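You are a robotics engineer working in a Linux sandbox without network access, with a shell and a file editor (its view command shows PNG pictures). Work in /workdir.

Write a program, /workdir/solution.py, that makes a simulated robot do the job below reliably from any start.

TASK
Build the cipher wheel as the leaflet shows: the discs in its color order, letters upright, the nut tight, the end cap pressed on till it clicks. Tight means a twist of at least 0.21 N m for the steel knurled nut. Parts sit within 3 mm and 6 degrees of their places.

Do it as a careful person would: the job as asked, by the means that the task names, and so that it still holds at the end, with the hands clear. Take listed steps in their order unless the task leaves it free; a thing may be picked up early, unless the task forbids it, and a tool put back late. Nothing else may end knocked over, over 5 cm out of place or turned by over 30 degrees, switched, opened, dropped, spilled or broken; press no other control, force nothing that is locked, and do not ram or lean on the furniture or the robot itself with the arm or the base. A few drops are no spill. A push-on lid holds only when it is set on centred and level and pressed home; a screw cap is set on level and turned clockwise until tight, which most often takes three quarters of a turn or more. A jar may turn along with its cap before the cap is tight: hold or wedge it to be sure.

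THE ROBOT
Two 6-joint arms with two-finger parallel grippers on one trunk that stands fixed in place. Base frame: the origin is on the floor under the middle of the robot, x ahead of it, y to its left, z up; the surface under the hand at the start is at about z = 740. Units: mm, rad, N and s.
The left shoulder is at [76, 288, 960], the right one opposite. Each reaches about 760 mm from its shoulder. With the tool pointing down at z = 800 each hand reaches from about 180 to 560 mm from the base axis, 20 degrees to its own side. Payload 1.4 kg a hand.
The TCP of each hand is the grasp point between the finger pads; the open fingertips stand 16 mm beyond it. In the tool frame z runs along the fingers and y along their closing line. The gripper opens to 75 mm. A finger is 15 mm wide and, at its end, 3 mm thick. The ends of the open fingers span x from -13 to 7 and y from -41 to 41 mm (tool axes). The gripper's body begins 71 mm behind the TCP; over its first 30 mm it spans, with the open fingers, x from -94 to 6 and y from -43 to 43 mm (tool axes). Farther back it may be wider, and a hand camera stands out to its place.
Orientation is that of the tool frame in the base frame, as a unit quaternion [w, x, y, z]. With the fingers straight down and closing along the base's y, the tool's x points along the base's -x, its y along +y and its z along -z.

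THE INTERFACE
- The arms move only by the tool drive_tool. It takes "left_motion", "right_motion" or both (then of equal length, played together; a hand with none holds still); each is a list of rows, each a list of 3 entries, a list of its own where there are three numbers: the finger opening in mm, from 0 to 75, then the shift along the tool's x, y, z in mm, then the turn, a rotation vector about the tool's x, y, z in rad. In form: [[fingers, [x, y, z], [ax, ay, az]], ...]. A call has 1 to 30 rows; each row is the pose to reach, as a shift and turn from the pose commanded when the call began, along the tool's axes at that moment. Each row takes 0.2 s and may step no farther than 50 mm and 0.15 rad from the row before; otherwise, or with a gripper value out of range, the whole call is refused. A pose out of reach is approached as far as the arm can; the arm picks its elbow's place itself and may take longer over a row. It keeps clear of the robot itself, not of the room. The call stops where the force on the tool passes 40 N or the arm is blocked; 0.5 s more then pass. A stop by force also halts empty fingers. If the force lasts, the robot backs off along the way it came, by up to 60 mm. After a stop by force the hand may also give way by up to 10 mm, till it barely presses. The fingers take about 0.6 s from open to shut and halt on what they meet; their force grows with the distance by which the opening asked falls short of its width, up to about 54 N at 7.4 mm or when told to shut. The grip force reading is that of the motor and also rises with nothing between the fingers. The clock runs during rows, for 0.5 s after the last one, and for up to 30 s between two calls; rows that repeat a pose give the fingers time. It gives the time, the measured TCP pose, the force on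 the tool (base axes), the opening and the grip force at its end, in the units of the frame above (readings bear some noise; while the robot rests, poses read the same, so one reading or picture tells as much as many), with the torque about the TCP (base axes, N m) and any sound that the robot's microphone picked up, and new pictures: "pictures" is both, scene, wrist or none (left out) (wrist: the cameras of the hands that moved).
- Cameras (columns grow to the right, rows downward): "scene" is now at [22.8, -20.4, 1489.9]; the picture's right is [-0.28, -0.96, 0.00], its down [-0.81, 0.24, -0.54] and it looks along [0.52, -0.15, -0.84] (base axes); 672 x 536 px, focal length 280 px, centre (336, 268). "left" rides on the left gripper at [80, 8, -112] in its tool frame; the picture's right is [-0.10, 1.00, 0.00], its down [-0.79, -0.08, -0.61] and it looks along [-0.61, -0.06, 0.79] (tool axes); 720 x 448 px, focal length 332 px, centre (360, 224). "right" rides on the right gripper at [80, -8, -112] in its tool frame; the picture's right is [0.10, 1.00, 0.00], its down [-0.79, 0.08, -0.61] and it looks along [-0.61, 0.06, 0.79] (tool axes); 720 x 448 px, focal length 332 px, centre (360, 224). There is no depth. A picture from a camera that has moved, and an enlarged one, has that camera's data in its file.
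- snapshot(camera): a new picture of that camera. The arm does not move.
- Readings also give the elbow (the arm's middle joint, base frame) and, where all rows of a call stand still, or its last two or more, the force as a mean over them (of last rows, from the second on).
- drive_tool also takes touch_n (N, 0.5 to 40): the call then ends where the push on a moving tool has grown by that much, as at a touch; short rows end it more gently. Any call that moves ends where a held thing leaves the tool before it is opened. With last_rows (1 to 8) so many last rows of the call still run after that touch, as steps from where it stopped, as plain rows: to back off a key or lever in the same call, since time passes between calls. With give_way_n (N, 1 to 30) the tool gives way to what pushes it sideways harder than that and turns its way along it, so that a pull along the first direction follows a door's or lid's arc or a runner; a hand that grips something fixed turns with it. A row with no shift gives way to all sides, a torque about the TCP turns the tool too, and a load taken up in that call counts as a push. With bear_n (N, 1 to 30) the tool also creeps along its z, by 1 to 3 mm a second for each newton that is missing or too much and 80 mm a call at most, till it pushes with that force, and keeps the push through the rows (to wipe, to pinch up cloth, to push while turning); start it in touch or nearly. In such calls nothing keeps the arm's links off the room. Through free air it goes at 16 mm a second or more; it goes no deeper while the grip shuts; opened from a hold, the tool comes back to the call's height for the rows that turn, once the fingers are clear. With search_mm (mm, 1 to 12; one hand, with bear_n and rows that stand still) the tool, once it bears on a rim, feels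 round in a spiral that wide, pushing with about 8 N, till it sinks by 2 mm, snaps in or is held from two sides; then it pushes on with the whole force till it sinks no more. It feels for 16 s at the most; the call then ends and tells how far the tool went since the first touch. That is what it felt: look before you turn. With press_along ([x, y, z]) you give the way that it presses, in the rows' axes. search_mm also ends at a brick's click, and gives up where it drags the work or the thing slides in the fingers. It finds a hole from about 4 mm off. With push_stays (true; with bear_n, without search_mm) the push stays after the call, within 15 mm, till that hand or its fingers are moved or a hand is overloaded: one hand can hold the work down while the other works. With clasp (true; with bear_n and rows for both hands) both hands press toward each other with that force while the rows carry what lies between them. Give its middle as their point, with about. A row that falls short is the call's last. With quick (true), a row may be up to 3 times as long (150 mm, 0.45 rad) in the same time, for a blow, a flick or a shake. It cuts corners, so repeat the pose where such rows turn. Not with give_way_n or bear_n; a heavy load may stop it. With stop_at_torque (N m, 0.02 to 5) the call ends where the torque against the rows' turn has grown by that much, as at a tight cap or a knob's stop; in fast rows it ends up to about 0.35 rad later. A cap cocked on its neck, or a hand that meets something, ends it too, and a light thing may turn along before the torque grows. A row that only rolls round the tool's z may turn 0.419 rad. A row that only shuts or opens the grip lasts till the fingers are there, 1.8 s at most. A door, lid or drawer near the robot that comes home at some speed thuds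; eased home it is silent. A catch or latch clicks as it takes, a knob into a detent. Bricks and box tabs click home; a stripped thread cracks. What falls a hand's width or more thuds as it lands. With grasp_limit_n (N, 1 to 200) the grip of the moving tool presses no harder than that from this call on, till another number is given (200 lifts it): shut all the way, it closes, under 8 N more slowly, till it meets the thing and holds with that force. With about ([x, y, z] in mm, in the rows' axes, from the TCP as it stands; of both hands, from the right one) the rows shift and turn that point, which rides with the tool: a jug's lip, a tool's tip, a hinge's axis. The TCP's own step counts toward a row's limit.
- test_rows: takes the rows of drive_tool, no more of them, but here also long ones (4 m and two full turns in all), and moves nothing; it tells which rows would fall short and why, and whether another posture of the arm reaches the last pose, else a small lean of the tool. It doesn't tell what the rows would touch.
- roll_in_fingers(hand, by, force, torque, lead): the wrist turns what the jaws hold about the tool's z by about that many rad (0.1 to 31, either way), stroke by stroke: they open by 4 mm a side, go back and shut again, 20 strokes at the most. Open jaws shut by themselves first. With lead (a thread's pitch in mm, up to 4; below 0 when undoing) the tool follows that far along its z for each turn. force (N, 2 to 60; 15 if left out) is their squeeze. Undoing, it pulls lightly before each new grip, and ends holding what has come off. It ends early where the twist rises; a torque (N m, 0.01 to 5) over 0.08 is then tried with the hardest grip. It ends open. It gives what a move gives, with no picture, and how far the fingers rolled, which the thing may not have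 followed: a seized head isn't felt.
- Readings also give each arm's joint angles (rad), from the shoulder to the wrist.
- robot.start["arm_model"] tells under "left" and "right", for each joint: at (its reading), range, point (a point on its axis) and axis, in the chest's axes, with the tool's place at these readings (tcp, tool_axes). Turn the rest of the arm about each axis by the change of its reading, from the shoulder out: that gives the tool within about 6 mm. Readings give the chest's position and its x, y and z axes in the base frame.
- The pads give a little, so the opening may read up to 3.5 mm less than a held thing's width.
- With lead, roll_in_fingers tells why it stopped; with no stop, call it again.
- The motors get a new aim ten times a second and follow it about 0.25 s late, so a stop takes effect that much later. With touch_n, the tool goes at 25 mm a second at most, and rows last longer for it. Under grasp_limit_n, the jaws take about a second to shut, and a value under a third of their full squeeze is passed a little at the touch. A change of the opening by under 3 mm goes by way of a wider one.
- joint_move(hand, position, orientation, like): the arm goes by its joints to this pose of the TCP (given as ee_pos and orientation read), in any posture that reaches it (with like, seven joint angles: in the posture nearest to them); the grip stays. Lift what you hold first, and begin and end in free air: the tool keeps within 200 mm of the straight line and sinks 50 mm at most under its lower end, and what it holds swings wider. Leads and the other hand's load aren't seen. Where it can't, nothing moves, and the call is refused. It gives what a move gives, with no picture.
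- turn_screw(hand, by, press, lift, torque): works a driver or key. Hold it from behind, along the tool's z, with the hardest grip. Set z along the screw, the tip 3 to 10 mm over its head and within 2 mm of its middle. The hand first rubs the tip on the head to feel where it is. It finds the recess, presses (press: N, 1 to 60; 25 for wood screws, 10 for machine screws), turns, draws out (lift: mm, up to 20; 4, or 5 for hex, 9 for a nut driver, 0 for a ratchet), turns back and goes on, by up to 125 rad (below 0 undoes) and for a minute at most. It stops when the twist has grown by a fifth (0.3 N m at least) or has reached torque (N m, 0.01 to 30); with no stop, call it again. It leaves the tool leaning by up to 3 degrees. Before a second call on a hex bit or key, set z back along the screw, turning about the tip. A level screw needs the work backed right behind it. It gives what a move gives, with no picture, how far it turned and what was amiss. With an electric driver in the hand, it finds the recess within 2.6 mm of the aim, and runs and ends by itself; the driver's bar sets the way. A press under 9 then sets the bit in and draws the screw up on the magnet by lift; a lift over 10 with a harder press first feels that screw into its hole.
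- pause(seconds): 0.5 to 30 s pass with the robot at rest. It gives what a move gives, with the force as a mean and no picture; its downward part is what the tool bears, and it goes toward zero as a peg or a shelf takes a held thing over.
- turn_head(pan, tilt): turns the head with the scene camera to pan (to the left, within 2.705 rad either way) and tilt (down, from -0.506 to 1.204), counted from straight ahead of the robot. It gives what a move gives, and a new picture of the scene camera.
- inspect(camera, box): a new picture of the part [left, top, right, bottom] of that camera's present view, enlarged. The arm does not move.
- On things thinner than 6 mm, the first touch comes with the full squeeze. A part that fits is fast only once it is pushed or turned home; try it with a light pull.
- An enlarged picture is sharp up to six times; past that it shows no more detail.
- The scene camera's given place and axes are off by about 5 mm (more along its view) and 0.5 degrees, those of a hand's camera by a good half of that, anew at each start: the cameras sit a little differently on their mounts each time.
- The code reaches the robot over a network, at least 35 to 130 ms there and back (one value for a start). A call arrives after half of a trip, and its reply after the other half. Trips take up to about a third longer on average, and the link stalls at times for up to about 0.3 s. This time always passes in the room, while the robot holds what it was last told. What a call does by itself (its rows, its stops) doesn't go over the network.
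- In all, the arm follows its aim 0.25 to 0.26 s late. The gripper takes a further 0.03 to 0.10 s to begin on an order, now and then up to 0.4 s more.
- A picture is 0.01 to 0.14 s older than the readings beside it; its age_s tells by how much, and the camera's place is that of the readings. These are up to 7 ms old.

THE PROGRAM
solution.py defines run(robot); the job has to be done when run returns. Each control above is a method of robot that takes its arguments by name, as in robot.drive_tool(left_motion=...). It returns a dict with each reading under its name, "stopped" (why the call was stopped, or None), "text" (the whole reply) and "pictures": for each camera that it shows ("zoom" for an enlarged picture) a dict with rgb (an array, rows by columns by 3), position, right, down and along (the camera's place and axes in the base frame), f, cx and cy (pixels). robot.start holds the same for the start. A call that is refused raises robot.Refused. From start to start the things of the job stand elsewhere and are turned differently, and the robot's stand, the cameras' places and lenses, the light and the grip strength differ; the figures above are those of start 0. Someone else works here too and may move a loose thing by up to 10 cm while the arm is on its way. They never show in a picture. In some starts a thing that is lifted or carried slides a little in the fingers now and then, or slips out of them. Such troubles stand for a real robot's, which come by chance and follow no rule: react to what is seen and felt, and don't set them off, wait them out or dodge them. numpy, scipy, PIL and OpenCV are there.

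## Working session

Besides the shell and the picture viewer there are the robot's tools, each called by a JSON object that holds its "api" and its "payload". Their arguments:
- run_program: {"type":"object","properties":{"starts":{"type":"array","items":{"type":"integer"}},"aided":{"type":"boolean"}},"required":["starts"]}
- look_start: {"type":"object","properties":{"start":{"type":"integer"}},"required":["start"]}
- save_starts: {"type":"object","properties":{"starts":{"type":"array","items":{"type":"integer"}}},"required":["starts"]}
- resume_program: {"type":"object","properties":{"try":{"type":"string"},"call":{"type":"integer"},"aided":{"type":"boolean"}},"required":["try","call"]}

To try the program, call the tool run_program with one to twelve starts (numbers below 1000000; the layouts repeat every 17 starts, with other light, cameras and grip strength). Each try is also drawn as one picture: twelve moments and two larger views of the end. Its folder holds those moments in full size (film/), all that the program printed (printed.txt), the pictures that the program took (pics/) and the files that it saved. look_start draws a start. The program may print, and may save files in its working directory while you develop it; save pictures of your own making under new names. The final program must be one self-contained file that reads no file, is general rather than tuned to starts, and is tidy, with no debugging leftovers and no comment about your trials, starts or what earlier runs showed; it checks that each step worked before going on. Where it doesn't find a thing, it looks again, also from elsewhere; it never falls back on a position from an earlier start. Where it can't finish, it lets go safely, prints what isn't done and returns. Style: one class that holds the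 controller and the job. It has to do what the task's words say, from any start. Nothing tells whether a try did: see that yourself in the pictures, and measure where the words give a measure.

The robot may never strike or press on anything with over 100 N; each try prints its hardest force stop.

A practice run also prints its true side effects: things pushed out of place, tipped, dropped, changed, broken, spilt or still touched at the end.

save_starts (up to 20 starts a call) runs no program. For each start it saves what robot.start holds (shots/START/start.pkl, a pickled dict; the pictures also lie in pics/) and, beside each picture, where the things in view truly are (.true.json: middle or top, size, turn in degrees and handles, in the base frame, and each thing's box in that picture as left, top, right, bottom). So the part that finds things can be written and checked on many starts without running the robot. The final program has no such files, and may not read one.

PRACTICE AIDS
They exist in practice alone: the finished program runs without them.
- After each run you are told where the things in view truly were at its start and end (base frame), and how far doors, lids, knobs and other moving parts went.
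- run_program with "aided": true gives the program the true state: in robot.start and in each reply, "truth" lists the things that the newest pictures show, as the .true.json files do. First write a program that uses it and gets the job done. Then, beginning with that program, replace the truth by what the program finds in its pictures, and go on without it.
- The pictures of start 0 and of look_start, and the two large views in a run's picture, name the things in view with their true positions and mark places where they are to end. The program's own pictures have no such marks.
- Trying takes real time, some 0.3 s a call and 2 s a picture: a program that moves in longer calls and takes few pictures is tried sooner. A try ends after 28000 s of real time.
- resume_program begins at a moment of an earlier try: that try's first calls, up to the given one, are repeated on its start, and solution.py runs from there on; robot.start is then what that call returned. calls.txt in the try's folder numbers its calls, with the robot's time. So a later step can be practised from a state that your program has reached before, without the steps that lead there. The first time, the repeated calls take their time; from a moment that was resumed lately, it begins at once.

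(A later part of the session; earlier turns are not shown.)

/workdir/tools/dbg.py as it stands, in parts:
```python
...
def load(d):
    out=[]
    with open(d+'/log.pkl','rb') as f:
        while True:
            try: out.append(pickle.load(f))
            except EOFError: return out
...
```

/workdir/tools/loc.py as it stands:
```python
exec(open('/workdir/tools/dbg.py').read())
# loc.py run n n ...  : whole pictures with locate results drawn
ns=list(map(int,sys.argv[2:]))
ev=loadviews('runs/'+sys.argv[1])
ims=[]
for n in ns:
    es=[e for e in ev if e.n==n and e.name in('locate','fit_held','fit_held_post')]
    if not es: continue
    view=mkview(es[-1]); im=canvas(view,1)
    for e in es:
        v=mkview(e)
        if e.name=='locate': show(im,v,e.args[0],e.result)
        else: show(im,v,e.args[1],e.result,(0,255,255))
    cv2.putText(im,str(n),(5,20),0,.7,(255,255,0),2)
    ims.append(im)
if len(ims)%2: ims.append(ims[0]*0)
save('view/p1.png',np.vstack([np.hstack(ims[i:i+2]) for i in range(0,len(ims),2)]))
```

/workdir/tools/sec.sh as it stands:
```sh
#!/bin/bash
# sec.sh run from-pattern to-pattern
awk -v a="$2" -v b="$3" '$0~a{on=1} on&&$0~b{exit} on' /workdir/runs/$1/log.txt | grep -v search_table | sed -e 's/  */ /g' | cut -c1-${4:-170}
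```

View /workdir/view/p1.png

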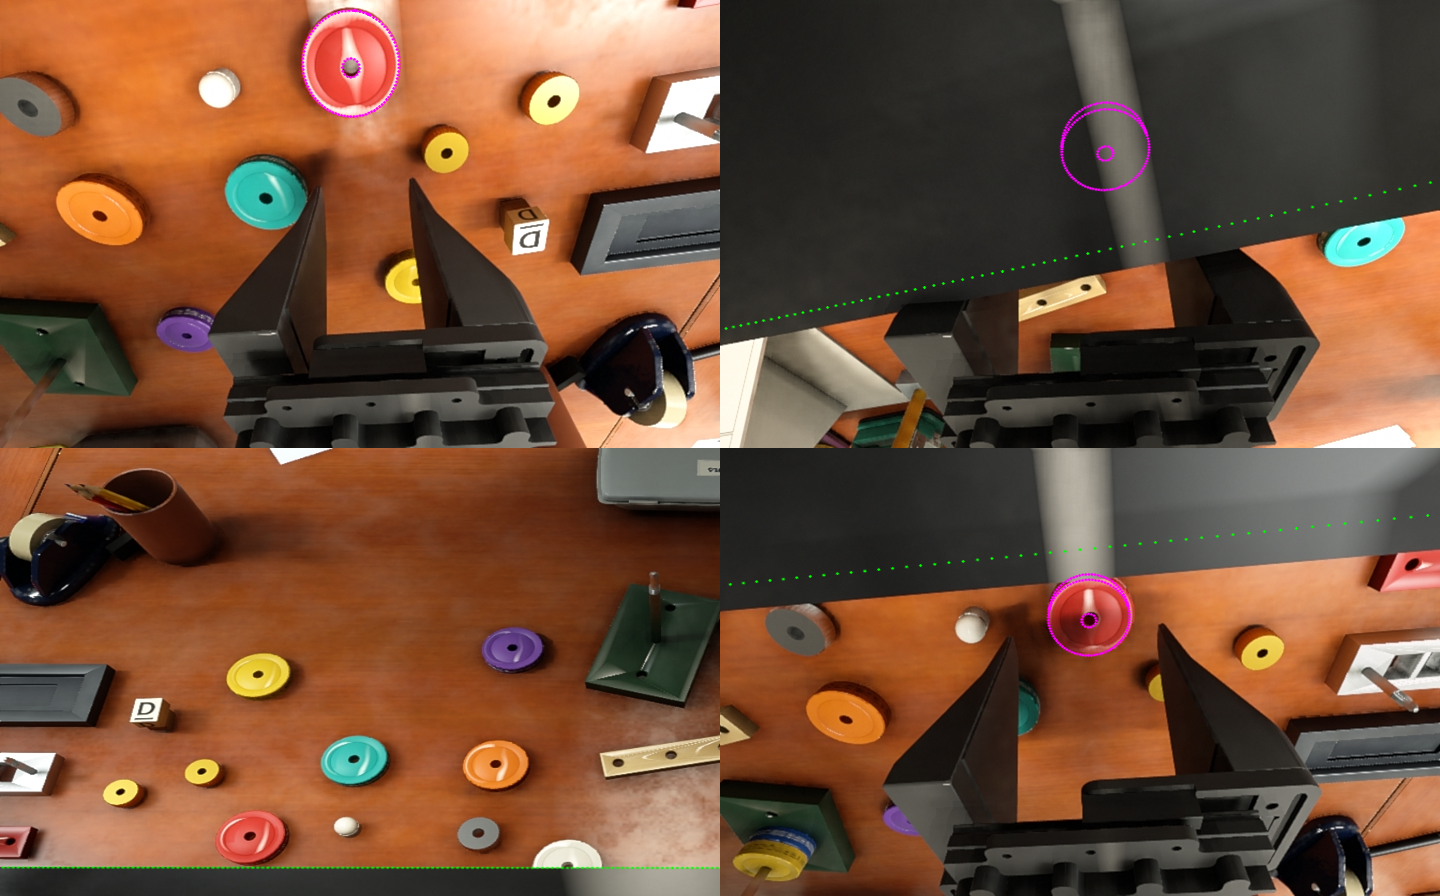

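```bash
cd /workdir && tools/sec.sh 022_start49 '== tighten' 'back_off' 190 | grep -v "locate green m 0.[01]" | awk 'NR<30 || NR>62' | head -75
```

```text
182 526.4 == tighten
182 526.4 strokes right [ 0. 137.9 57.9]
183 530.5 drive r 10 [430.8 -13.4 908.6] gap 50.3 F [1.2, 1.4, 1.0] M [0.0, 0.0, -0.01] 
183 530.5 locate green m 0.39 q 0.63 d [-0.7 0.3 1. ] yaw -0.4 lean [ 0.3 -0.2] 0.8s
184 532.5 drive r 3 [432.7 -11.2 883.7] gap 50.3 F [0.0, -0.1, 0.4] M [-0.01, -0.01, 0.01] 
185 534.0 drive r 4 [433.3 -9.9 879.8] gap 50.3 F [-3.0, -2.4, -0.8] M [-0.04, -0.03, -0.03] 
186 535.9 drive r 5 [431.9 -10.8 879. ] gap 44.4 F [2.3, 1.6, 0.1] M [-0.07, 0.01, -0.02] 
186 535.9 locate green m 0.31 q 0.68 d [-1.8 0.7 1.1] yaw 0.2 lean [ 0.5 -0.3] 0.5s
187 538.2 drive r 1 [432.8 -9.9 882.4] gap 44.4 F [2.3, 2.0, 0.3] M [-0.04, 0.01, 0.01] 
188 541.2 drive r 5 {'stop_at_torque': 0.12} [433.2 -9.9 879.6] gap 29.3 F [-1.9, -3.2, 0.5] M [0.0, -0.08, 0.03] 
189 543.1 drive r 5 [431.7 -9.4 882.3] gap 44.3 F [2.0, 2.2, -0.1] M [0.01, 0.0, 0.0] 
189 543.1 locate green m 0.30 q 0.68 d [0.1 0.3 0.5] yaw 0.1 lean [-0.1 0. ] 0.7s
189 543.1 locate green m 0.30 q 0.67 d [2.2 2.4 0.5] yaw -4.8 lean [-0.1 0. ] 0.6s
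190 546.2 drive r 1 [432.7 -10. 882.5] gap 44.3 F [-1.8, -2.5, 0.3] M [-0.01, 0.0, -0.03] 
191 548.9 drive r 5 {'stop_at_torque': 0.12} [434.9 -8.9 882.4] gap 29.4 F [0.4, 0.0, -0.1] M [-0.01, 0.05, 0.02] 
192 550.6 drive r 5 [433.6 -9.4 883.7] gap 44.4 F [0.7, 2.2, 0.5] M [0.0, 0.02, -0.04] 
192 550.6 locate green m 0.32 q 0.67 d [-2.2 -1.6 -2.1] yaw -0.0 lean [0.4 0.3] 0.7s
192 550.6 locate green m 0.32 q 0.66 d [-7.2 -6.8 -2.1] yaw -0.2 lean [0.4 0.3] 0.7s
193 553.9 drive r 1 [429.5 -12.3 879.1] gap 44.4 F [1.9, 0.5, -0.2] M [0.0, -0.02, -0.01] 
194 556.5 drive r 5 {'stop_at_torque': 0.12} [433.2 -9.5 878.8] gap 29.0 F [-1.8, -2.4, -0.1] M [0.02, -0.04, 0.04] 
195 558.2 drive r 5 [430.8 -10.6 878.9] gap 43.9 F [1.9, 0.7, -0.3] M [0.0, 0.03, 0.01] 
195 558.2 locate green m 0.31 q 0.69 d [0.8 0.8 0.8] yaw 0.1 lean [-0.1 -0.1] 0.8s
195 558.2 locate green m 0.31 q 0.68 d [-7.5 -7.5 0.8] yaw 0.1 lean [-0.1 -0.1] 0.4s
196 561.3 drive r 1 [430.2 -11.6 879.2] gap 43.9 F [0.3, 0.3, 0.3] M [0.01, 0.0, -0.01] 
197 563.9 drive r 5 {'stop_at_torque': 0.12} [432.9 -10.2 879. ] gap 29.2 F [-3.0, -3.3, -0.3] M [0.02, -0.07, 0.05] 
198 565.6 drive r 5 [430.3 -11. 881. ] gap 44.4 F [1.2, 1.2, -0.8] M [0.0, -0.01, -0.04] 
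198 565.6 locate green m 0.32 q 0.69 d [0.9 0.8 0.5] yaw -0.1 lean [-0.2 -0.2] 0.5s
198 565.6 locate green m 0.32 q 0.69 d [0.5 0.2 0.5] yaw -6.7 lean [-0.2 -0.2] 0.4s
199 568.1 drive r 1 [430.7 -10.9 881.2] gap 44.4 F [1.5, 1.6, 0.3] M [0.0, -0.04, 0.03] 
222 623.2 drive r 5 [429.7 -10.5 880.7] gap 44.5 F [1.2, 1.4, -0.9] M [-0.02, -0.01, 0.0] 
222 623.2 locate green m 0.31 q 0.68 d [1.1 0.8 1.1] yaw -0.0 lean [-0.2 -0.1] 0.8s
223 626.4 drive r 1 [432.4 -10.5 882.8] gap 44.5 F [-1.3, -1.4, 0.2] M [0.01, -0.01, 0.0] 
224 629.0 drive r 5 {'stop_at_torque': 0.12} [435.5 -8.2 882.8] gap 29.3 F [-2.1, -2.4, 0.8] M [0.0, -0.07, 0.05] 
225 631.0 drive r 5 [432.2 -10.2 881.2] gap 44.0 F [2.3, 2.4, -0.4] M [-0.02, -0.02, -0.03] 
225 631.0 locate green m 0.33 q 0.68 d [-0.2 0.5 -0. ] yaw -0.1 lean [ 0.1 -0.1] 0.7s
226 634.2 drive r 1 [431.7 -10.1 881.8] gap 44.0 F [1.2, 0.5, 0.2] M [-0.01, 0.05, -0.01] 
227 637.0 drive r 5 {'stop_at_torque': 0.12} [434.6 -9.4 881.8] gap 28.8 F [-2.5, -1.4, 0.7] M [-0.01, -0.08, 0.06] 
228 638.8 drive r 5 [431.5 -9.1 881.5] gap 43.9 F [1.6, 1.3, -0.1] M [0.02, -0.01, -0.01] 
228 638.8 locate green m 0.31 q 0.67 d [-0.7 -1.1 -1. ] yaw 0.3 lean [0. 0.2] 0.7s
229 642.1 drive r 1 [430.5 -11.5 879.9] gap 43.9 F [-1.9, -1.0, 0.1] M [0.0, -0.03, -0.02] 
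230 644.7 drive r 5 {'stop_at_torque': 0.12} [434.3 -10.1 880.4] gap 29.3 F [-2.4, -2.0, 0.8] M [0.02, -0.06, 0.05] 
231 646.6 drive r 5 [432.1 -12.1 881.6] gap 43.9 F [1.8, 2.6, 0.6] M [-0.02, 0.0, -0.04] 
231 646.6 locate green m 0.34 q 0.68 d [1.4 0.1 0.8] yaw -0.3 lean [ 0. -0.2] 0.8s
232 648.3 drive r 1 [431.3 -11.3 881.6] gap 43.9 F [-0.6, 0.2, -0.5] M [-0.03, 0.0, -0.03] 
233 651.0 drive r 5 {'stop_at_torque': 0.12} [432.6 -10.5 879.1] gap 29.0 F [-3.7, -4.8, -1.6] M [-0.01, -0.03, 0.07] 
234 652.8 drive r 5 [432.4 -9.6 881.8] gap 43.9 F [2.0, 1.3, 0.6] M [-0.02, 0.03, 0.0] 
234 652.8 locate green m 0.33 q 0.70 d [-2.3 -0.7 -1.6] yaw 0.2 lean [0.2 0.2] 0.7s
235 654.3 drive r 1 [429. -12.3 878.4] gap 43.9 F [-1.4, -1.8, -0.6] M [-0.01, 0.0, -0.01] 
236 657.0 drive r 5 {'stop_at_torque': 0.12} [431.8 -10. 876.6] gap 29.1 F [-3.2, -3.7, 0.3] M [0.05, -0.03, 0.05] 
237 658.8 drive r 5 [428.6 -11.1 878.4] gap 44.4 F [1.4, 1.5, -0.7] M [-0.01, -0.01, -0.03] 
237 658.8 locate green m 0.31 q 0.69 d [1.2 0.8 1.1] yaw 0.0 lean [-0.2 -0.2] 0.5s
238 661.2 drive r 1 [431.8 -10.5 880.8] gap 44.4 F [-0.2, 0.2, 0.6] M [-0.03, 0.01, 0.0] 
239 663.8 drive r 5 {'stop_at_torque': 0.12} [435. -9.8 880.2] gap 29.6 F [-3.6, -2.7, 0.8] M [-0.02, -0.05, 0.01] 
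240 665.5 drive r 5 [432. -10.7 882.7] gap 44.2 F [1.4, 0.4, 0.9] M [0.04, 0.03, -0.03] 
240 665.5 locate green m 0.34 q 0.69 d [-2.1 -2.8 -2.1] yaw -0.1 lean [0.5 0.4] 0.4s
241 666.8 drive r 1 [429.5 -13.6 877.7] gap 44.2 F [-0.7, -0.8, 0.0] M [-0.01, 0.06, -0.01] 
242 670.0 drive r 5 {'stop_at_torque': 0.12} [432. -10.6 874.7] gap 28.6 F [-3.6, -3.7, -0.3] M [0.08, -0.03, 0.04] 
243 671.8 drive r 5 [430.3 -13.3 878.1] gap 43.9 F [1.0, 2.4, 0.0] M [-0.01, -0.04, -0.01] 
243 671.8 locate green m 0.33 q 0.69 d [2.4 2.4 2.2] yaw 0.1 lean [-0.4 -0.5] 0.7s
243 671.8 locate green m 0.33 q 0.70 d [0.9 0.9 2.2] yaw 0.1 lean [-0.4 -0.5] 0.6s
244 674.9 drive r 1 [431.1 -11.2 880.6] gap 43.9 F [0.5, 1.2, 0.6] M [0.04, -0.04, -0.01] 
245 677.8 drive r 5 {'stop_at_torque': 0.12} [432.2 -10.3 878.1] gap 29.0 F [-2.5, -2.6, 0.2] M [0.05, -0.05, 0.06] 
246 679.6 drive r 5 [432.1 -9.9 881. ] gap 44.4 F [0.9, 0.5, 0.3] M [0.0, -0.01, -0.04] 
246 679.6 locate green m 0.32 q 0.67 d [-0.2 0.1 0.1] yaw -0.2 lean [0.1 0.1] 0.7s
247 682.8 drive r 1 [430.5 -12. 879.4] gap 44.4 F [0.8, 1.4, 0.1] M [-0.01, 0.0, 0.02] 
248 685.4 drive r 5 {'stop_at_torque': 0.12} [433.7 -9.3 878.7] gap 29.2 F [-2.3, -1.6, 0.5] M [0.01, -0.09, 0.02] 
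249 687.2 drive r 5 [432.2 -11. 881.5] gap 44.2 F [1.2, -0.4, 0.1] M [0.05, -0.03, -0.04] 
249 687.2 locate green m 0.33 q 0.66 d [-0.8 0.5 -0.5] yaw 0.2 lean [0.1 0. ] 0.5s
250 688.5 drive r 1 [429.6 -11.5 878.4] gap 44.2 F [2.7, 1.1, 0.3] M [-0.02, 0.03, -0.03] 
251 691.2 drive r 5 {'stop_at_torque': 0.12} [432.3 -9.3 876.4] gap 29.1 F [-2.9, -2.9, -1.3] M [-0.04, -0.11, 0.04] 
252 692.9 drive r 5 [428.9 -11.8 878.8] gap 43.7 F [2.2, 1.7, -0.4] M [-0.01, 0.0, -0.01] 
252 692.9 locate green m 0.32 q 0.66 d [0.8 0. 1.1] yaw -0.1 lean [-0.2 -0.1] 0.6s
252 692.9 locate green m 0.33 q 0.68 d [-2.1 2.7 1. ] yaw 0.1 lean [-0.2 -0.1] 0.6s
253 696.1 drive r 1 [431.9 -10.2 882. ] gap 43.7 F [-1.7, -0.9, -0.7] M [0.02, 0.0, -0.01] 
254 698.6 drive r 5 {'stop_at_torque': 0.12} [434.4 -8.9 881.8] gap 29.4 F [-3.6, -2.5, -0.2] M [-0.01, -0.08, 0.05] 
```

```bash
cd /workdir && tools/sec.sh 022_start49 '^254 ' 'back_off' 190 | grep -v "locate green m 0.[01]" | head -30; diff -rq src src_v3 | head
```

```text
254 698.6 drive r 5 {'stop_at_torque': 0.12} [434.4 -8.9 881.8] gap 29.4 F [-3.6, -2.5, -0.2] M [-0.01, -0.08, 0.05] 
255 700.4 drive r 5 [435.1 -7.3 887.6] gap 44.3 F [1.7, 1.8, 9.0] M [-0.1, 0.22, -0.07] 
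255 700.4 locate green m 0.33 q 0.64 d [-2.8 -4.9 -3.5] yaw -0.1 lean [0.6 0.6] 0.8s
256 702.0 drive r 1 [436.3 -7.4 887.9] gap 44.0 F [-1.4, 4.8, 20.2] M [-0.29, 0.38, -0.07] 
257 706.8 drive r 5 {'stop_at_torque': 0.12} [431.6 -14.5 884.6] gap 6.0 F [2.6, 1.9, 18.9] M [-0.04, 0.19, 0.05] 
258 708.6 drive r 5 [442.9 -3.3 889.6] gap 43.6 F [-1.0, 4.2, 19.6] M [-0.24, 0.43, -0.11] 
258 708.6 locate green m 0.33 q 0.63 d [0.2 0.9 1.1] yaw -0.2 lean [ 0.2 -0.3] 0.6s
258 708.6 locate green m 0.33 q 0.62 d [ 1.6 -7. 1.1] yaw 4.9 lean [ 0.2 -0.3] 1.2s
259 713.2 drive r 2 [441. -5.1 885.1] gap 43.1 F [1.8, 7.7, 26.4] M [-0.39, 0.46, -0.11] 
260 717.2 drive r 5 {'stop_at_torque': 0.12} [428.3 -17.3 880.2] gap 5.8 F [2.0, 3.8, 27.0] M [-0.05, -0.11, 0.04] 
261 719.0 drive r 5 [421.9 -28.8 881.9] gap 43.7 F [-3.2, 0.3, 26.0] M [0.48, -0.22, -0.01] 
261 719.0 locate green m 0.31 q 0.67 d [-0.2 0.1 -7.1] yaw 0.1 lean [0.1 0.1] 0.7s
261 719.0 locate green m 0.31 q 0.67 d [-0.2 0. -7.1] yaw 0.0 lean [0.1 0.1] 0.7s
262 722.5 drive r 2 [422.2 -28.2 877.7] gap 43.0 F [-6.4, -2.6, 33.4] M [0.52, -0.29, 0.02] 
263 727.6 drive r 5 {'stop_at_torque': 0.12} [428.7 -16.9 874.8] gap 5.9 F [0.6, 0.0, 31.3] M [0.0, -0.27, 0.03] 
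263 727.6 - twist_tight
264 729.3 drive r 5 [422.5 -28.9 878.2] gap 43.6 F [-5.9, -2.3, 35.0] M [0.57, -0.3, 0.0] 
264 729.3 locate green m 0.31 q 0.67 d [-0.2 -0.1 -3.7] yaw 0.3 lean [0. 0.2] 0.7s
264 729.3 locate green m 0.31 q 0.67 d [-0.1 -0.1 -3.7] yaw -0.0 lean [0. 0.2] 0.6s
265 732.6 drive r 2 [424.2 -29.6 887.9] gap 42.6 F [-2.0, 1.3, 14.4] M [0.26, -0.05, 0.05] stopped in row 2 (right hand): the force on the tool passed its limit at 45 N (the readings are fro
265 732.6 !! twist_tight the right arm was stopped on its way (stopped in row 2 (right hand): the force on the tool passed its limit at 45 N (the readings are from after the stop); the comma
Files src/a_head.py and src_v3/a_head.py differ
Files src/c_find.py and src_v3/c_find.py differ
Files src/e_job.py and src_v3/e_job.py differ
Files src/z_dev.py and src_v3/z_dev.py differ
```

```bash
cd /workdir && python3 tools/loc.py 022_start49 186 252 255 261; cat > /tmp/r49.py <<'EOF'
exec(open('/workdir/tools/dbg.py').read())
L=load('runs/022_start49')
for n,name,r,kw in L:
    if n in (186,222,243,249,252,255,258,261):
        print(n,r['right_ee_pos'],[(t['name'][:8],t['centre'],t['tilt']) for t in r.get('truth',[]) if 'knurled' in t['name'] or 'foot' in t['name'] or 'bridge' in t['name']])
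    if n in (254,255): print(np.array([[o,*s,*t] for o,s,t in kw['right_motion']]), r['text'][-600:])
EOF
python3 /tmp/r49.py | cut -c1-400
```

```text
186 [431.9, -10.8, 879.0] [('green ir', [437.0, -24.0, 810.0], 0), ('maple br', [437.0, -24.0, 848.0], 0), ('steel kn', [437.0, -24.0, 867.0], 0)]
222 [429.7, -10.5, 880.7] [('green ir', [437.0, -24.0, 810.0], 0), ('maple br', [437.0, -24.0, 848.0], 0), ('steel kn', [437.0, -24.0, 864.0], 0)]
243 [430.3, -13.3, 878.1] [('green ir', [437.0, -24.0, 810.0], 0), ('maple br', [437.0, -24.0, 848.0], 0), ('steel kn', [437.0, -24.0, 862.0], 0)]
249 [432.2, -11.0, 881.5] [('green ir', [437.0, -24.0, 810.0], 0), ('maple br', [437.0, -24.0, 848.0], 0), ('steel kn', [437.0, -24.0, 862.0], 0)]
252 [428.9, -11.8, 878.8] [('green ir', [437.0, -24.0, 810.0], 0), ('maple br', [437.0, -24.0, 848.0], 0), ('steel kn', [437.0, -24.0, 861.0], 0)]
[[ 0.    0.    0.    0.   -0.   -0.   -0.  ]
 [ 0.    0.    0.    0.    0.    0.    0.35]
 [ 0.    0.    0.    0.    0.    0.    0.7 ]
 [ 0.    0.    0.    0.    0.    0.    1.05]
 [ 0.    0.    0.    0.    0.    0.    1.4 ]] 
left_joint angles: [-1.0, -0.171, 0.0, 2.11, 1.25, 1.529, 0.005]
left_elbow: [44.9, 279.5, 1222.4]
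right_ee_pos: [434.4, -8.9, 881.8]
right_orientation: [0.048, -0.484, 0.874, 0.012]
right_force: [-3.6, -2.5, -0.2]
right_moment: [-0.01, -0.08, 0.05]
right_finger_gap: 29.4
right_finger_force: 13.5
right_joint angles: [0.688, 0.988, 0.0, 0.744, 1.311, 1.566, -0.323]
right_elbow: [247.6, -144.8, 1106.8]
right joints allow a turn about the tool's z of: [2.443, -1.745]
chest position: [-0.2, -0.0, 960.0]
chest axes: [[1.0, 0.0, 0.0], [0.0, 1.0, 0.0], [0.0, 0.0, 1.0]]
head pan, tilt: [-0.002, 1.08]
255 [435.1, -7.3, 887.6] [('green ir', [437.0, -24.0, 810.0], 0), ('maple br', [437.0, -24.0, 848.0], 0), ('steel kn', [437.0, -24.0, 861.0], 0)]
[[44.    0.    0.    0.   -0.   -0.   -0.  ]
 [44.    0.    0.    0.   -0.   -0.   -0.35]
 [44.    0.    0.    0.   -0.   -0.   -0.69]
 [44.    0.    0.    0.   -0.   -0.   -1.04]
 [44.    0.    0.    0.   -0.   -0.   -1.38]] joint angles: [-1.0, -0.171, 0.0, 2.11, 1.25, 1.529, 0.005]
left_elbow: [44.9, 279.5, 1222.4]
right_ee_pos: [435.1, -7.3, 887.6]
right_orientation: [-0.047, 0.928, -0.369, 0.02]
right_force: [1.7, 1.8, 9.0]
right_moment: [-0.1, 0.22, -0.07]
right_finger_gap: 44.3
right_finger_force: 0.0
right_joint angles: [0.754, 0.73, 0.0, 1.201, 1.107, 1.566, -1.63]
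right_elbow: [202.7, -165.8, 1157.7]
right joints allow a turn about the tool's z of: [3.84, -0.349]
chest position: [-0.3, -0.0, 960.0]
chest axes: [[1.0, 0.0, 0.0001], [0.0, 1.0, -0.0001], [-0.0001, 0.0001, 1.0]]
head pan, tilt: [-0.002, 1.08]
258 [442.9, -3.3, 889.6] [('green ir', [437.0, -24.0, 810.0], 0), ('maple br', [437.0, -24.0, 848.0], 0), ('steel kn', [437.0, -24.0, 861.0], 0)]
261 [421.9, -28.8, 881.9] [('green ir', [437.0, -24.0, 810.0], 0), ('maple br', [437.0, -24.0, 848.0], 0), ('steel kn', [437.0, -24.0, 861.0], 0)]
```

View /workdir/view/p1.png

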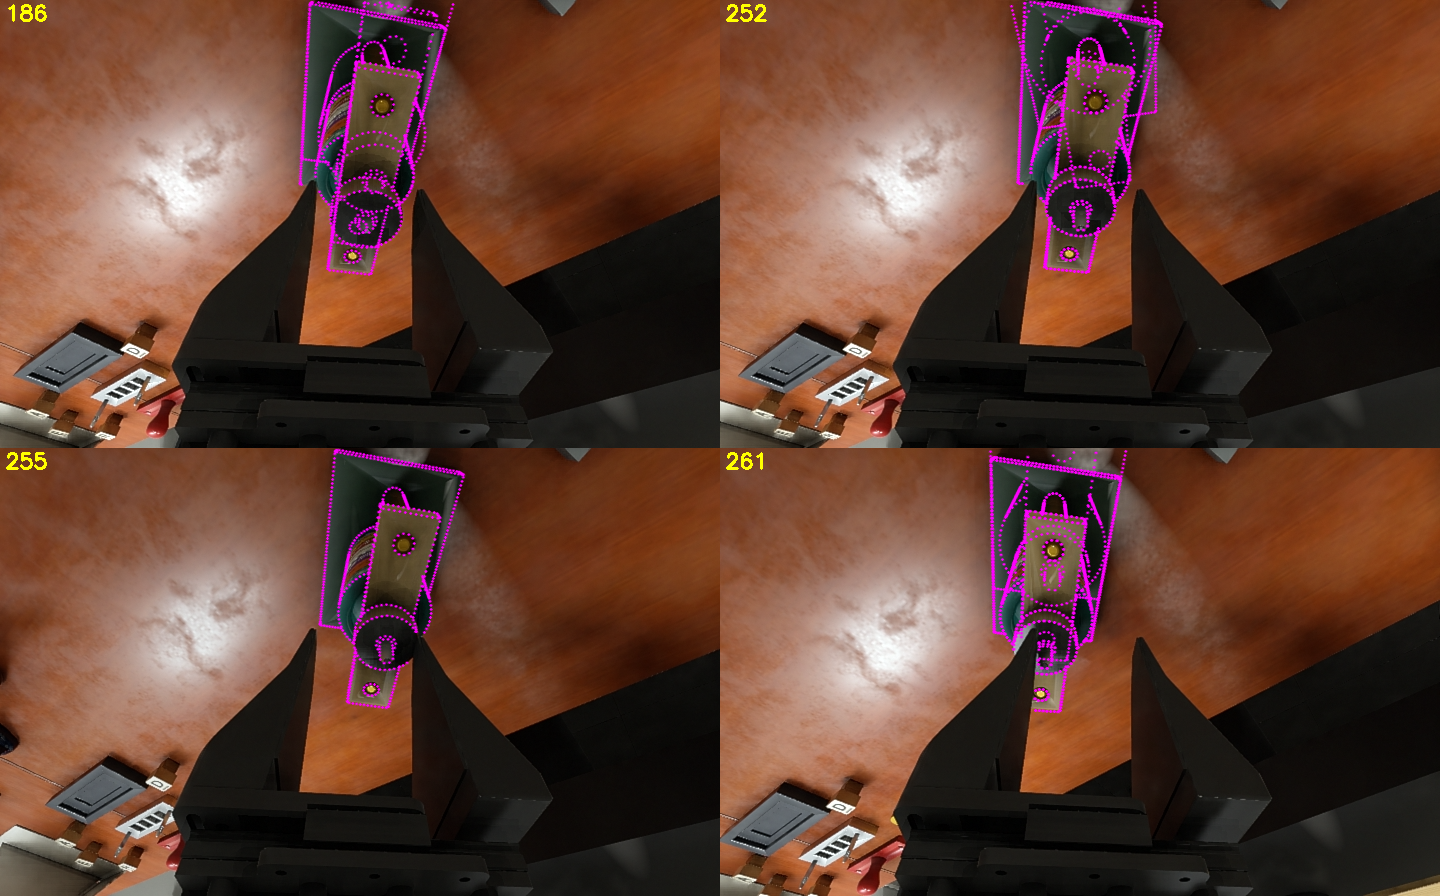

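```bash
cd /workdir && python3 tools/loc.py 022_start49 20 ; cat > /tmp/r49.py <<'EOF'
exec(open('/workdir/tools/dbg.py').read())
L=load('runs/022_start49')
for n,name,r,kw in L:
    if n in (14,15,16,19,20,21,22,23,28,29,30):
        print(n,name,r['left_ee_pos'],[(t['name'][:8],t['centre'],t['tilt']) for t in r.get('truth',[]) if 'blue c' in t['name']])
EOF
python3 /tmp/r49.py | cut -c1-400;  tools/sec.sh 022_start49 'add blue' 'add yellow' 150 | grep -v drive | head -24
```

```text
 16 70.5 == add blue disc
 16 70.5 plan left cost 4.2 tilt 25 take yaw -90
 20 92.6 locate blue m 0.47 q 0.40 d [ -7.9 -11.2 3.4] yaw -0.0 lean [-0.2 -0.2] 0.3s
 20 92.6 - grasp left blue disc
 23 96.6 !! grasp the fingers do not get down beside the blue disc
 23 96.6 == back_off
 25 98.8 == survey
 30 113.2 == add blue disc
 30 113.2 plan left cost 4.2 tilt 25 take yaw -90
 32 136.9 locate blue m 0.72 q 0.74 d [-9. -3.4 9.3] yaw -0.0 lean [0.9 0.2] 0.2s
 32 136.9 - grasp left blue disc
 34 140.0 locate blue m 0.59 q 0.64 d [-0.4 0.4 -0.5] yaw 0.0 lean [ 1.7 -0.1] 0.2s
 36 143.3 fit_held m 0.57 q 0.63 d [-0.2 -0.1 0.4] rot [ 1.1 0. -1.7] 0.3s
 36 143.3 put yaw (-52, 1.6)
 36 143.3 - peek left blue disc
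 37 151.6 fit_held m 0.60 q 0.67 d [-0. -0.1 0. ] rot [ 0.1 0. -0.2] 0.3s
 37 151.6 locate green m 0.54 q 0.76 d [-1.6 -0.3 -5.3] yaw -0.4 lean [0.6 0.5] 0.3s
 37 151.6 OVER est [ 4. -5.3 165.8] true [ 4. -5. 166.] tilt 1 ERR [-0.1 -0.3 -0.2]
 37 151.6 - line_up left blue disc
 38 153.7 fit_held m 0.62 q 0.71 d [-0.1 -0.1 0.1] rot [ 0.2 -0.1 -0.3] 0.3s
 38 153.7 locate green m 0.57 q 0.72 d [ 0.7 -1.3 -0. ] yaw -0.1 lean [ 0.1 -0. ] 0.3s
 38 153.7 OVER est [ -1.8 -0.1 144.7] true [ -1. -1. 145.] tilt 1 ERR [-0.8 0.9 -0.3]
 39 155.3 fit_held m 0.62 q 0.67 d [-0.1 -0.1 0. ] rot [ 0.2 -0.1 -0.3] 0.3s
 39 155.3 locate green m 0.56 q 0.71 d [-0. 0.8 -0.8] yaw 0.1 lean [0. 0.] 0.2sTraceback (most recent call last):
  File "/tmp/r49.py", line 5, in <module>
    print(n,name,r['left_ee_pos'],[(t['name'][:8],t['centre'],t['tilt']) for t in r.get('truth',[]) if 'blue c' in t['name']])
                 ~^^^^^^^^^^^^^^^
KeyError: 'left_ee_pos'
```

View /workdir/view/p1.png

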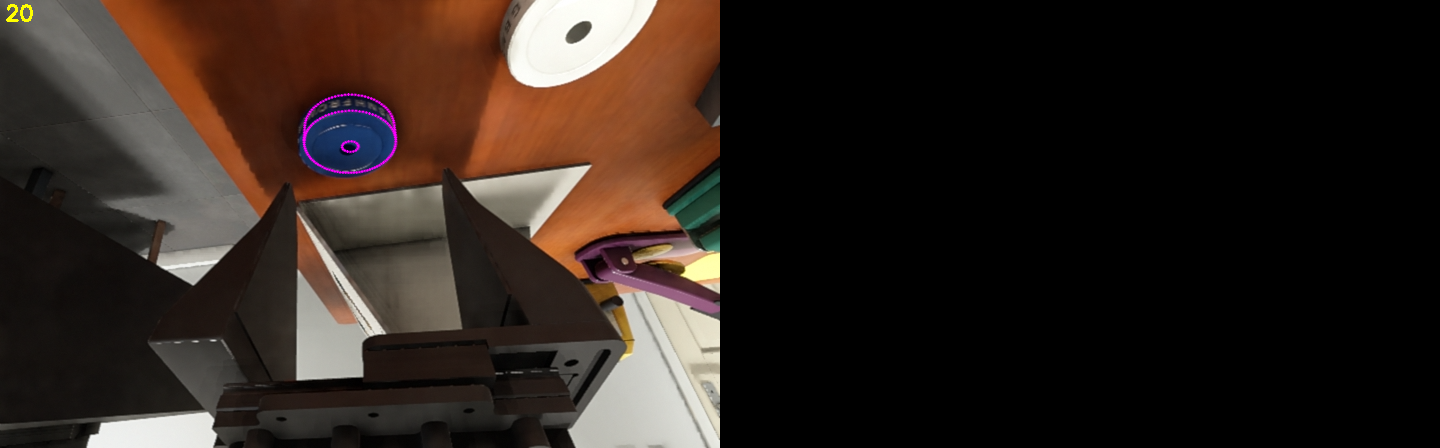

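```bash
cd /workdir && python3 tools/loc.py 022_start50 123 124 125 136; cat tools/mock.py | head -80
```

```text
"""Kinematic dry run of the planner on the true layouts."""
exec(open('/workdir/tools/dbg.py').read())
np.set_printoptions(precision=0)
def layout(i):
    out=[];on=False
    for l in open('/workdir/view/layouts.txt'):
        if l.startswith('=='): on=int(l.split()[1])==i;continue
        if on:
            name=l[:l.index('[')].strip();p=l.replace('[','|').replace(']','|').split('|')
            out.append((name,np.array(eval(p[1])),np.array(eval(p[3])),float(p[4].split()[0])))
    return out
class Rob:
    Refused=KeyError
    def __init__(s,i):
        s.start=pickle.load(open(f'/workdir/shots/{i}/start.pkl','rb'));s.s={k:v for k,v in s.start.items() if k!='pictures'};s.s['pictures']={};s.t=0;s.worst=(99,99);s.width=0;s.calls=0;s.pics=0
    def drive_tool(s,pictures,about=(0,0,0),**kw):
        h='left' if 'left_motion' in kw else 'right';rows=kw[h+'_motion'];assert len(rows)<=30
        p=np.array(s.s[h+'_ee_pos']);R=qm(s.s[h+'_orientation']);arm=[a for a in s.b.arms if a.name==h][0]
        last=(p,R);P=[]
        for g,d,w in rows:
            R2=R@turned(w);p2=p+R@(np.array(d)+about)-R2@about
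            roll=abs(np.array(w)[:2]).max()<1e-9
            assert np.linalg.norm(p2-last[0])<=50 and Rotation.from_matrix(last[1].T@R2).magnitude()<=(.419 if roll else .15),(p2-last[0],w)
            last=(p2,R2);P.append(pose_of(arm,frame(p2+arm.shift,axes=arm.lean@R2)))
        P=np.array(P);m=reach_margin(arm,P).min()
        c=clearance(P,s.b.obstacles(),arm.held.width if arm.held else max(g,arm.opening),arm.held.solids if arm.held else (),arm.grip).min() if s.routing else 99
        if m<0 or c<8 and 'post' not in s.step:
            O=s.b.obstacles();args=(arm.held.width if arm.held else max(g,arm.opening),arm.held.solids if arm.held else (),arm.grip)
            k=clearance(P,O,*args).argmin();O=O[np.linalg.norm(O-P[k,:3],axis=1)<260];o=O[np.argmin([clearance(P[k:k+1],q[None],*args)[0] for q in O])]
            s.notes.append('%s m%.0f c%.0f row %d/%d at %s obs %s'%(s.step,m,c,k,len(P),P[k]*[1,1,1,57,57,57],o))
        q=Rotation.from_matrix(R2).as_quat();s.t+=len(rows)*.2+.5;s.calls+=1;s.pics+=pictures!='none'
        s.s=dict(s.s);s.s.update({h+'_ee_pos':list(p2),h+'_orientation':[q[3],*q[:3]],h+'_finger_gap':max(g,s.width if g==0 else 0),'stopped':None,'heard':'snap','left_moment':[0,0,.4],'right_moment':[0,0,.4]})
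        if 'stop_at_torque' in kw and s.b.nut_height<114.2: s.s['stopped']='torque'
        return s.s
class B(CipherWheelBuilder):
    def survey(s):
        for a in s.arms: s.park(a)
        s.table=np.array([[-1,0,min(t[1][0] for t in s.L)-35.]]);C=[]
        posts=[t for t in s.L if t[0]=='brass post']
        d=posts[0][1]-posts[1][1];s.holder.place=frame([*((posts[0][1]+posts[1][1])/2)[:2],TABLE],math.atan2(d[1],d[0]))
        for name,c,size,yaw in s.L:
            th=[t for t in s.loose_things() if t is not s.holder and {'nut':'knurled'}.get(t.name,t.name.replace(' disc',' cipher')) in name]
            pl=frame([c[0],c[1],TABLE],yaw*DEGREE)
            if th: th[0].place=pl
            elif 'post' not in name and 'leaflet' not in name: C.append(to_world(pl,surface_points([Solid(0,size[2],(size[0]/2,size[1]/2),None)])))
        blue=s.discs[0].place.origin
        C.append(np.array([[blue[0]+95+sg*96*(1-z/265),y,TABLE+z] for y in np.arange(-500,-80,12)+min(blue[1],-150) for z in range(0,265,12) for sg in(-1,1)],float))
        s.clutter=np.vstack(C)
    def sight(s,*a,**k): return SimpleNamespace()
    def measure_errors(s,arm):
        s.travel(arm,s.viewpoint(arm,s.foot.place.origin),75);return np.eye(3),np.zeros(3)
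    def go_round(s,*a):
        s.robot.routing=True;super().go_round(*a);s.robot.routing=False
    def grasp(s,arm,part,pl): s.robot.width=part.width;super().grasp(arm,part,pl)
    def feel_down(s,arm,depth,force,look=False):
        if arm.held:
            o=s.held_place(arm).origin;floor=arm.held.seat if s.foot.place and np.linalg.norm((o-s.foot.place.origin)[:2])<45 else 0
            room=o[2]-TABLE-floor
        else: room=s.tip_height(arm)
        super().feel_down(arm,min(depth,room),force,look);return room<depth
    def add(s,part): s.robot.step=part.name;super().add(part)
    def take(s,part,pl):
        last=[]
        def p2(): last.append(pl());return last[-1]
        a=super().take(part,p2);r=last[-1]
        if r: s.out.append('%s:%s%d/%.0f'%(part.name[:3],r.arm.name[0].upper(),round(r.take[4]/DEGREE),r.cost))
        return a
    def hand_view(s,*a): return None
    def glance(s,*a): pass
    def plan_site(s):
        r=super().plan_site();s.out.append('site %s->%s'%(s.foot.place.origin[:2],r[0].origin[:2]));return r
    def plan_strokes(s):
        s.robot.step='turn';r=super().plan_strokes();s.out.append('turn %s%d %d'%(r.arm.name[0],round(r.tilt/DEGREE),np.degrees(r.first-r.last)));return r
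def showing(*a): return 1
def shown_colour(*a): return 1
for i in map(int,sys.argv[1:]):
    r=Rob(i);b=B(r);r.b=b;b.L=layout(i);b.out=[];r.notes=[];r.step='ready';r.routing=False;t=time.time()
    b.build()
    print(i,'sim %.0f calls %d pics %d cpu %.0f'%(r.t,r.calls,r.pics,time.time()-t),' '.join(b.out),r.notes,flush=True)
```

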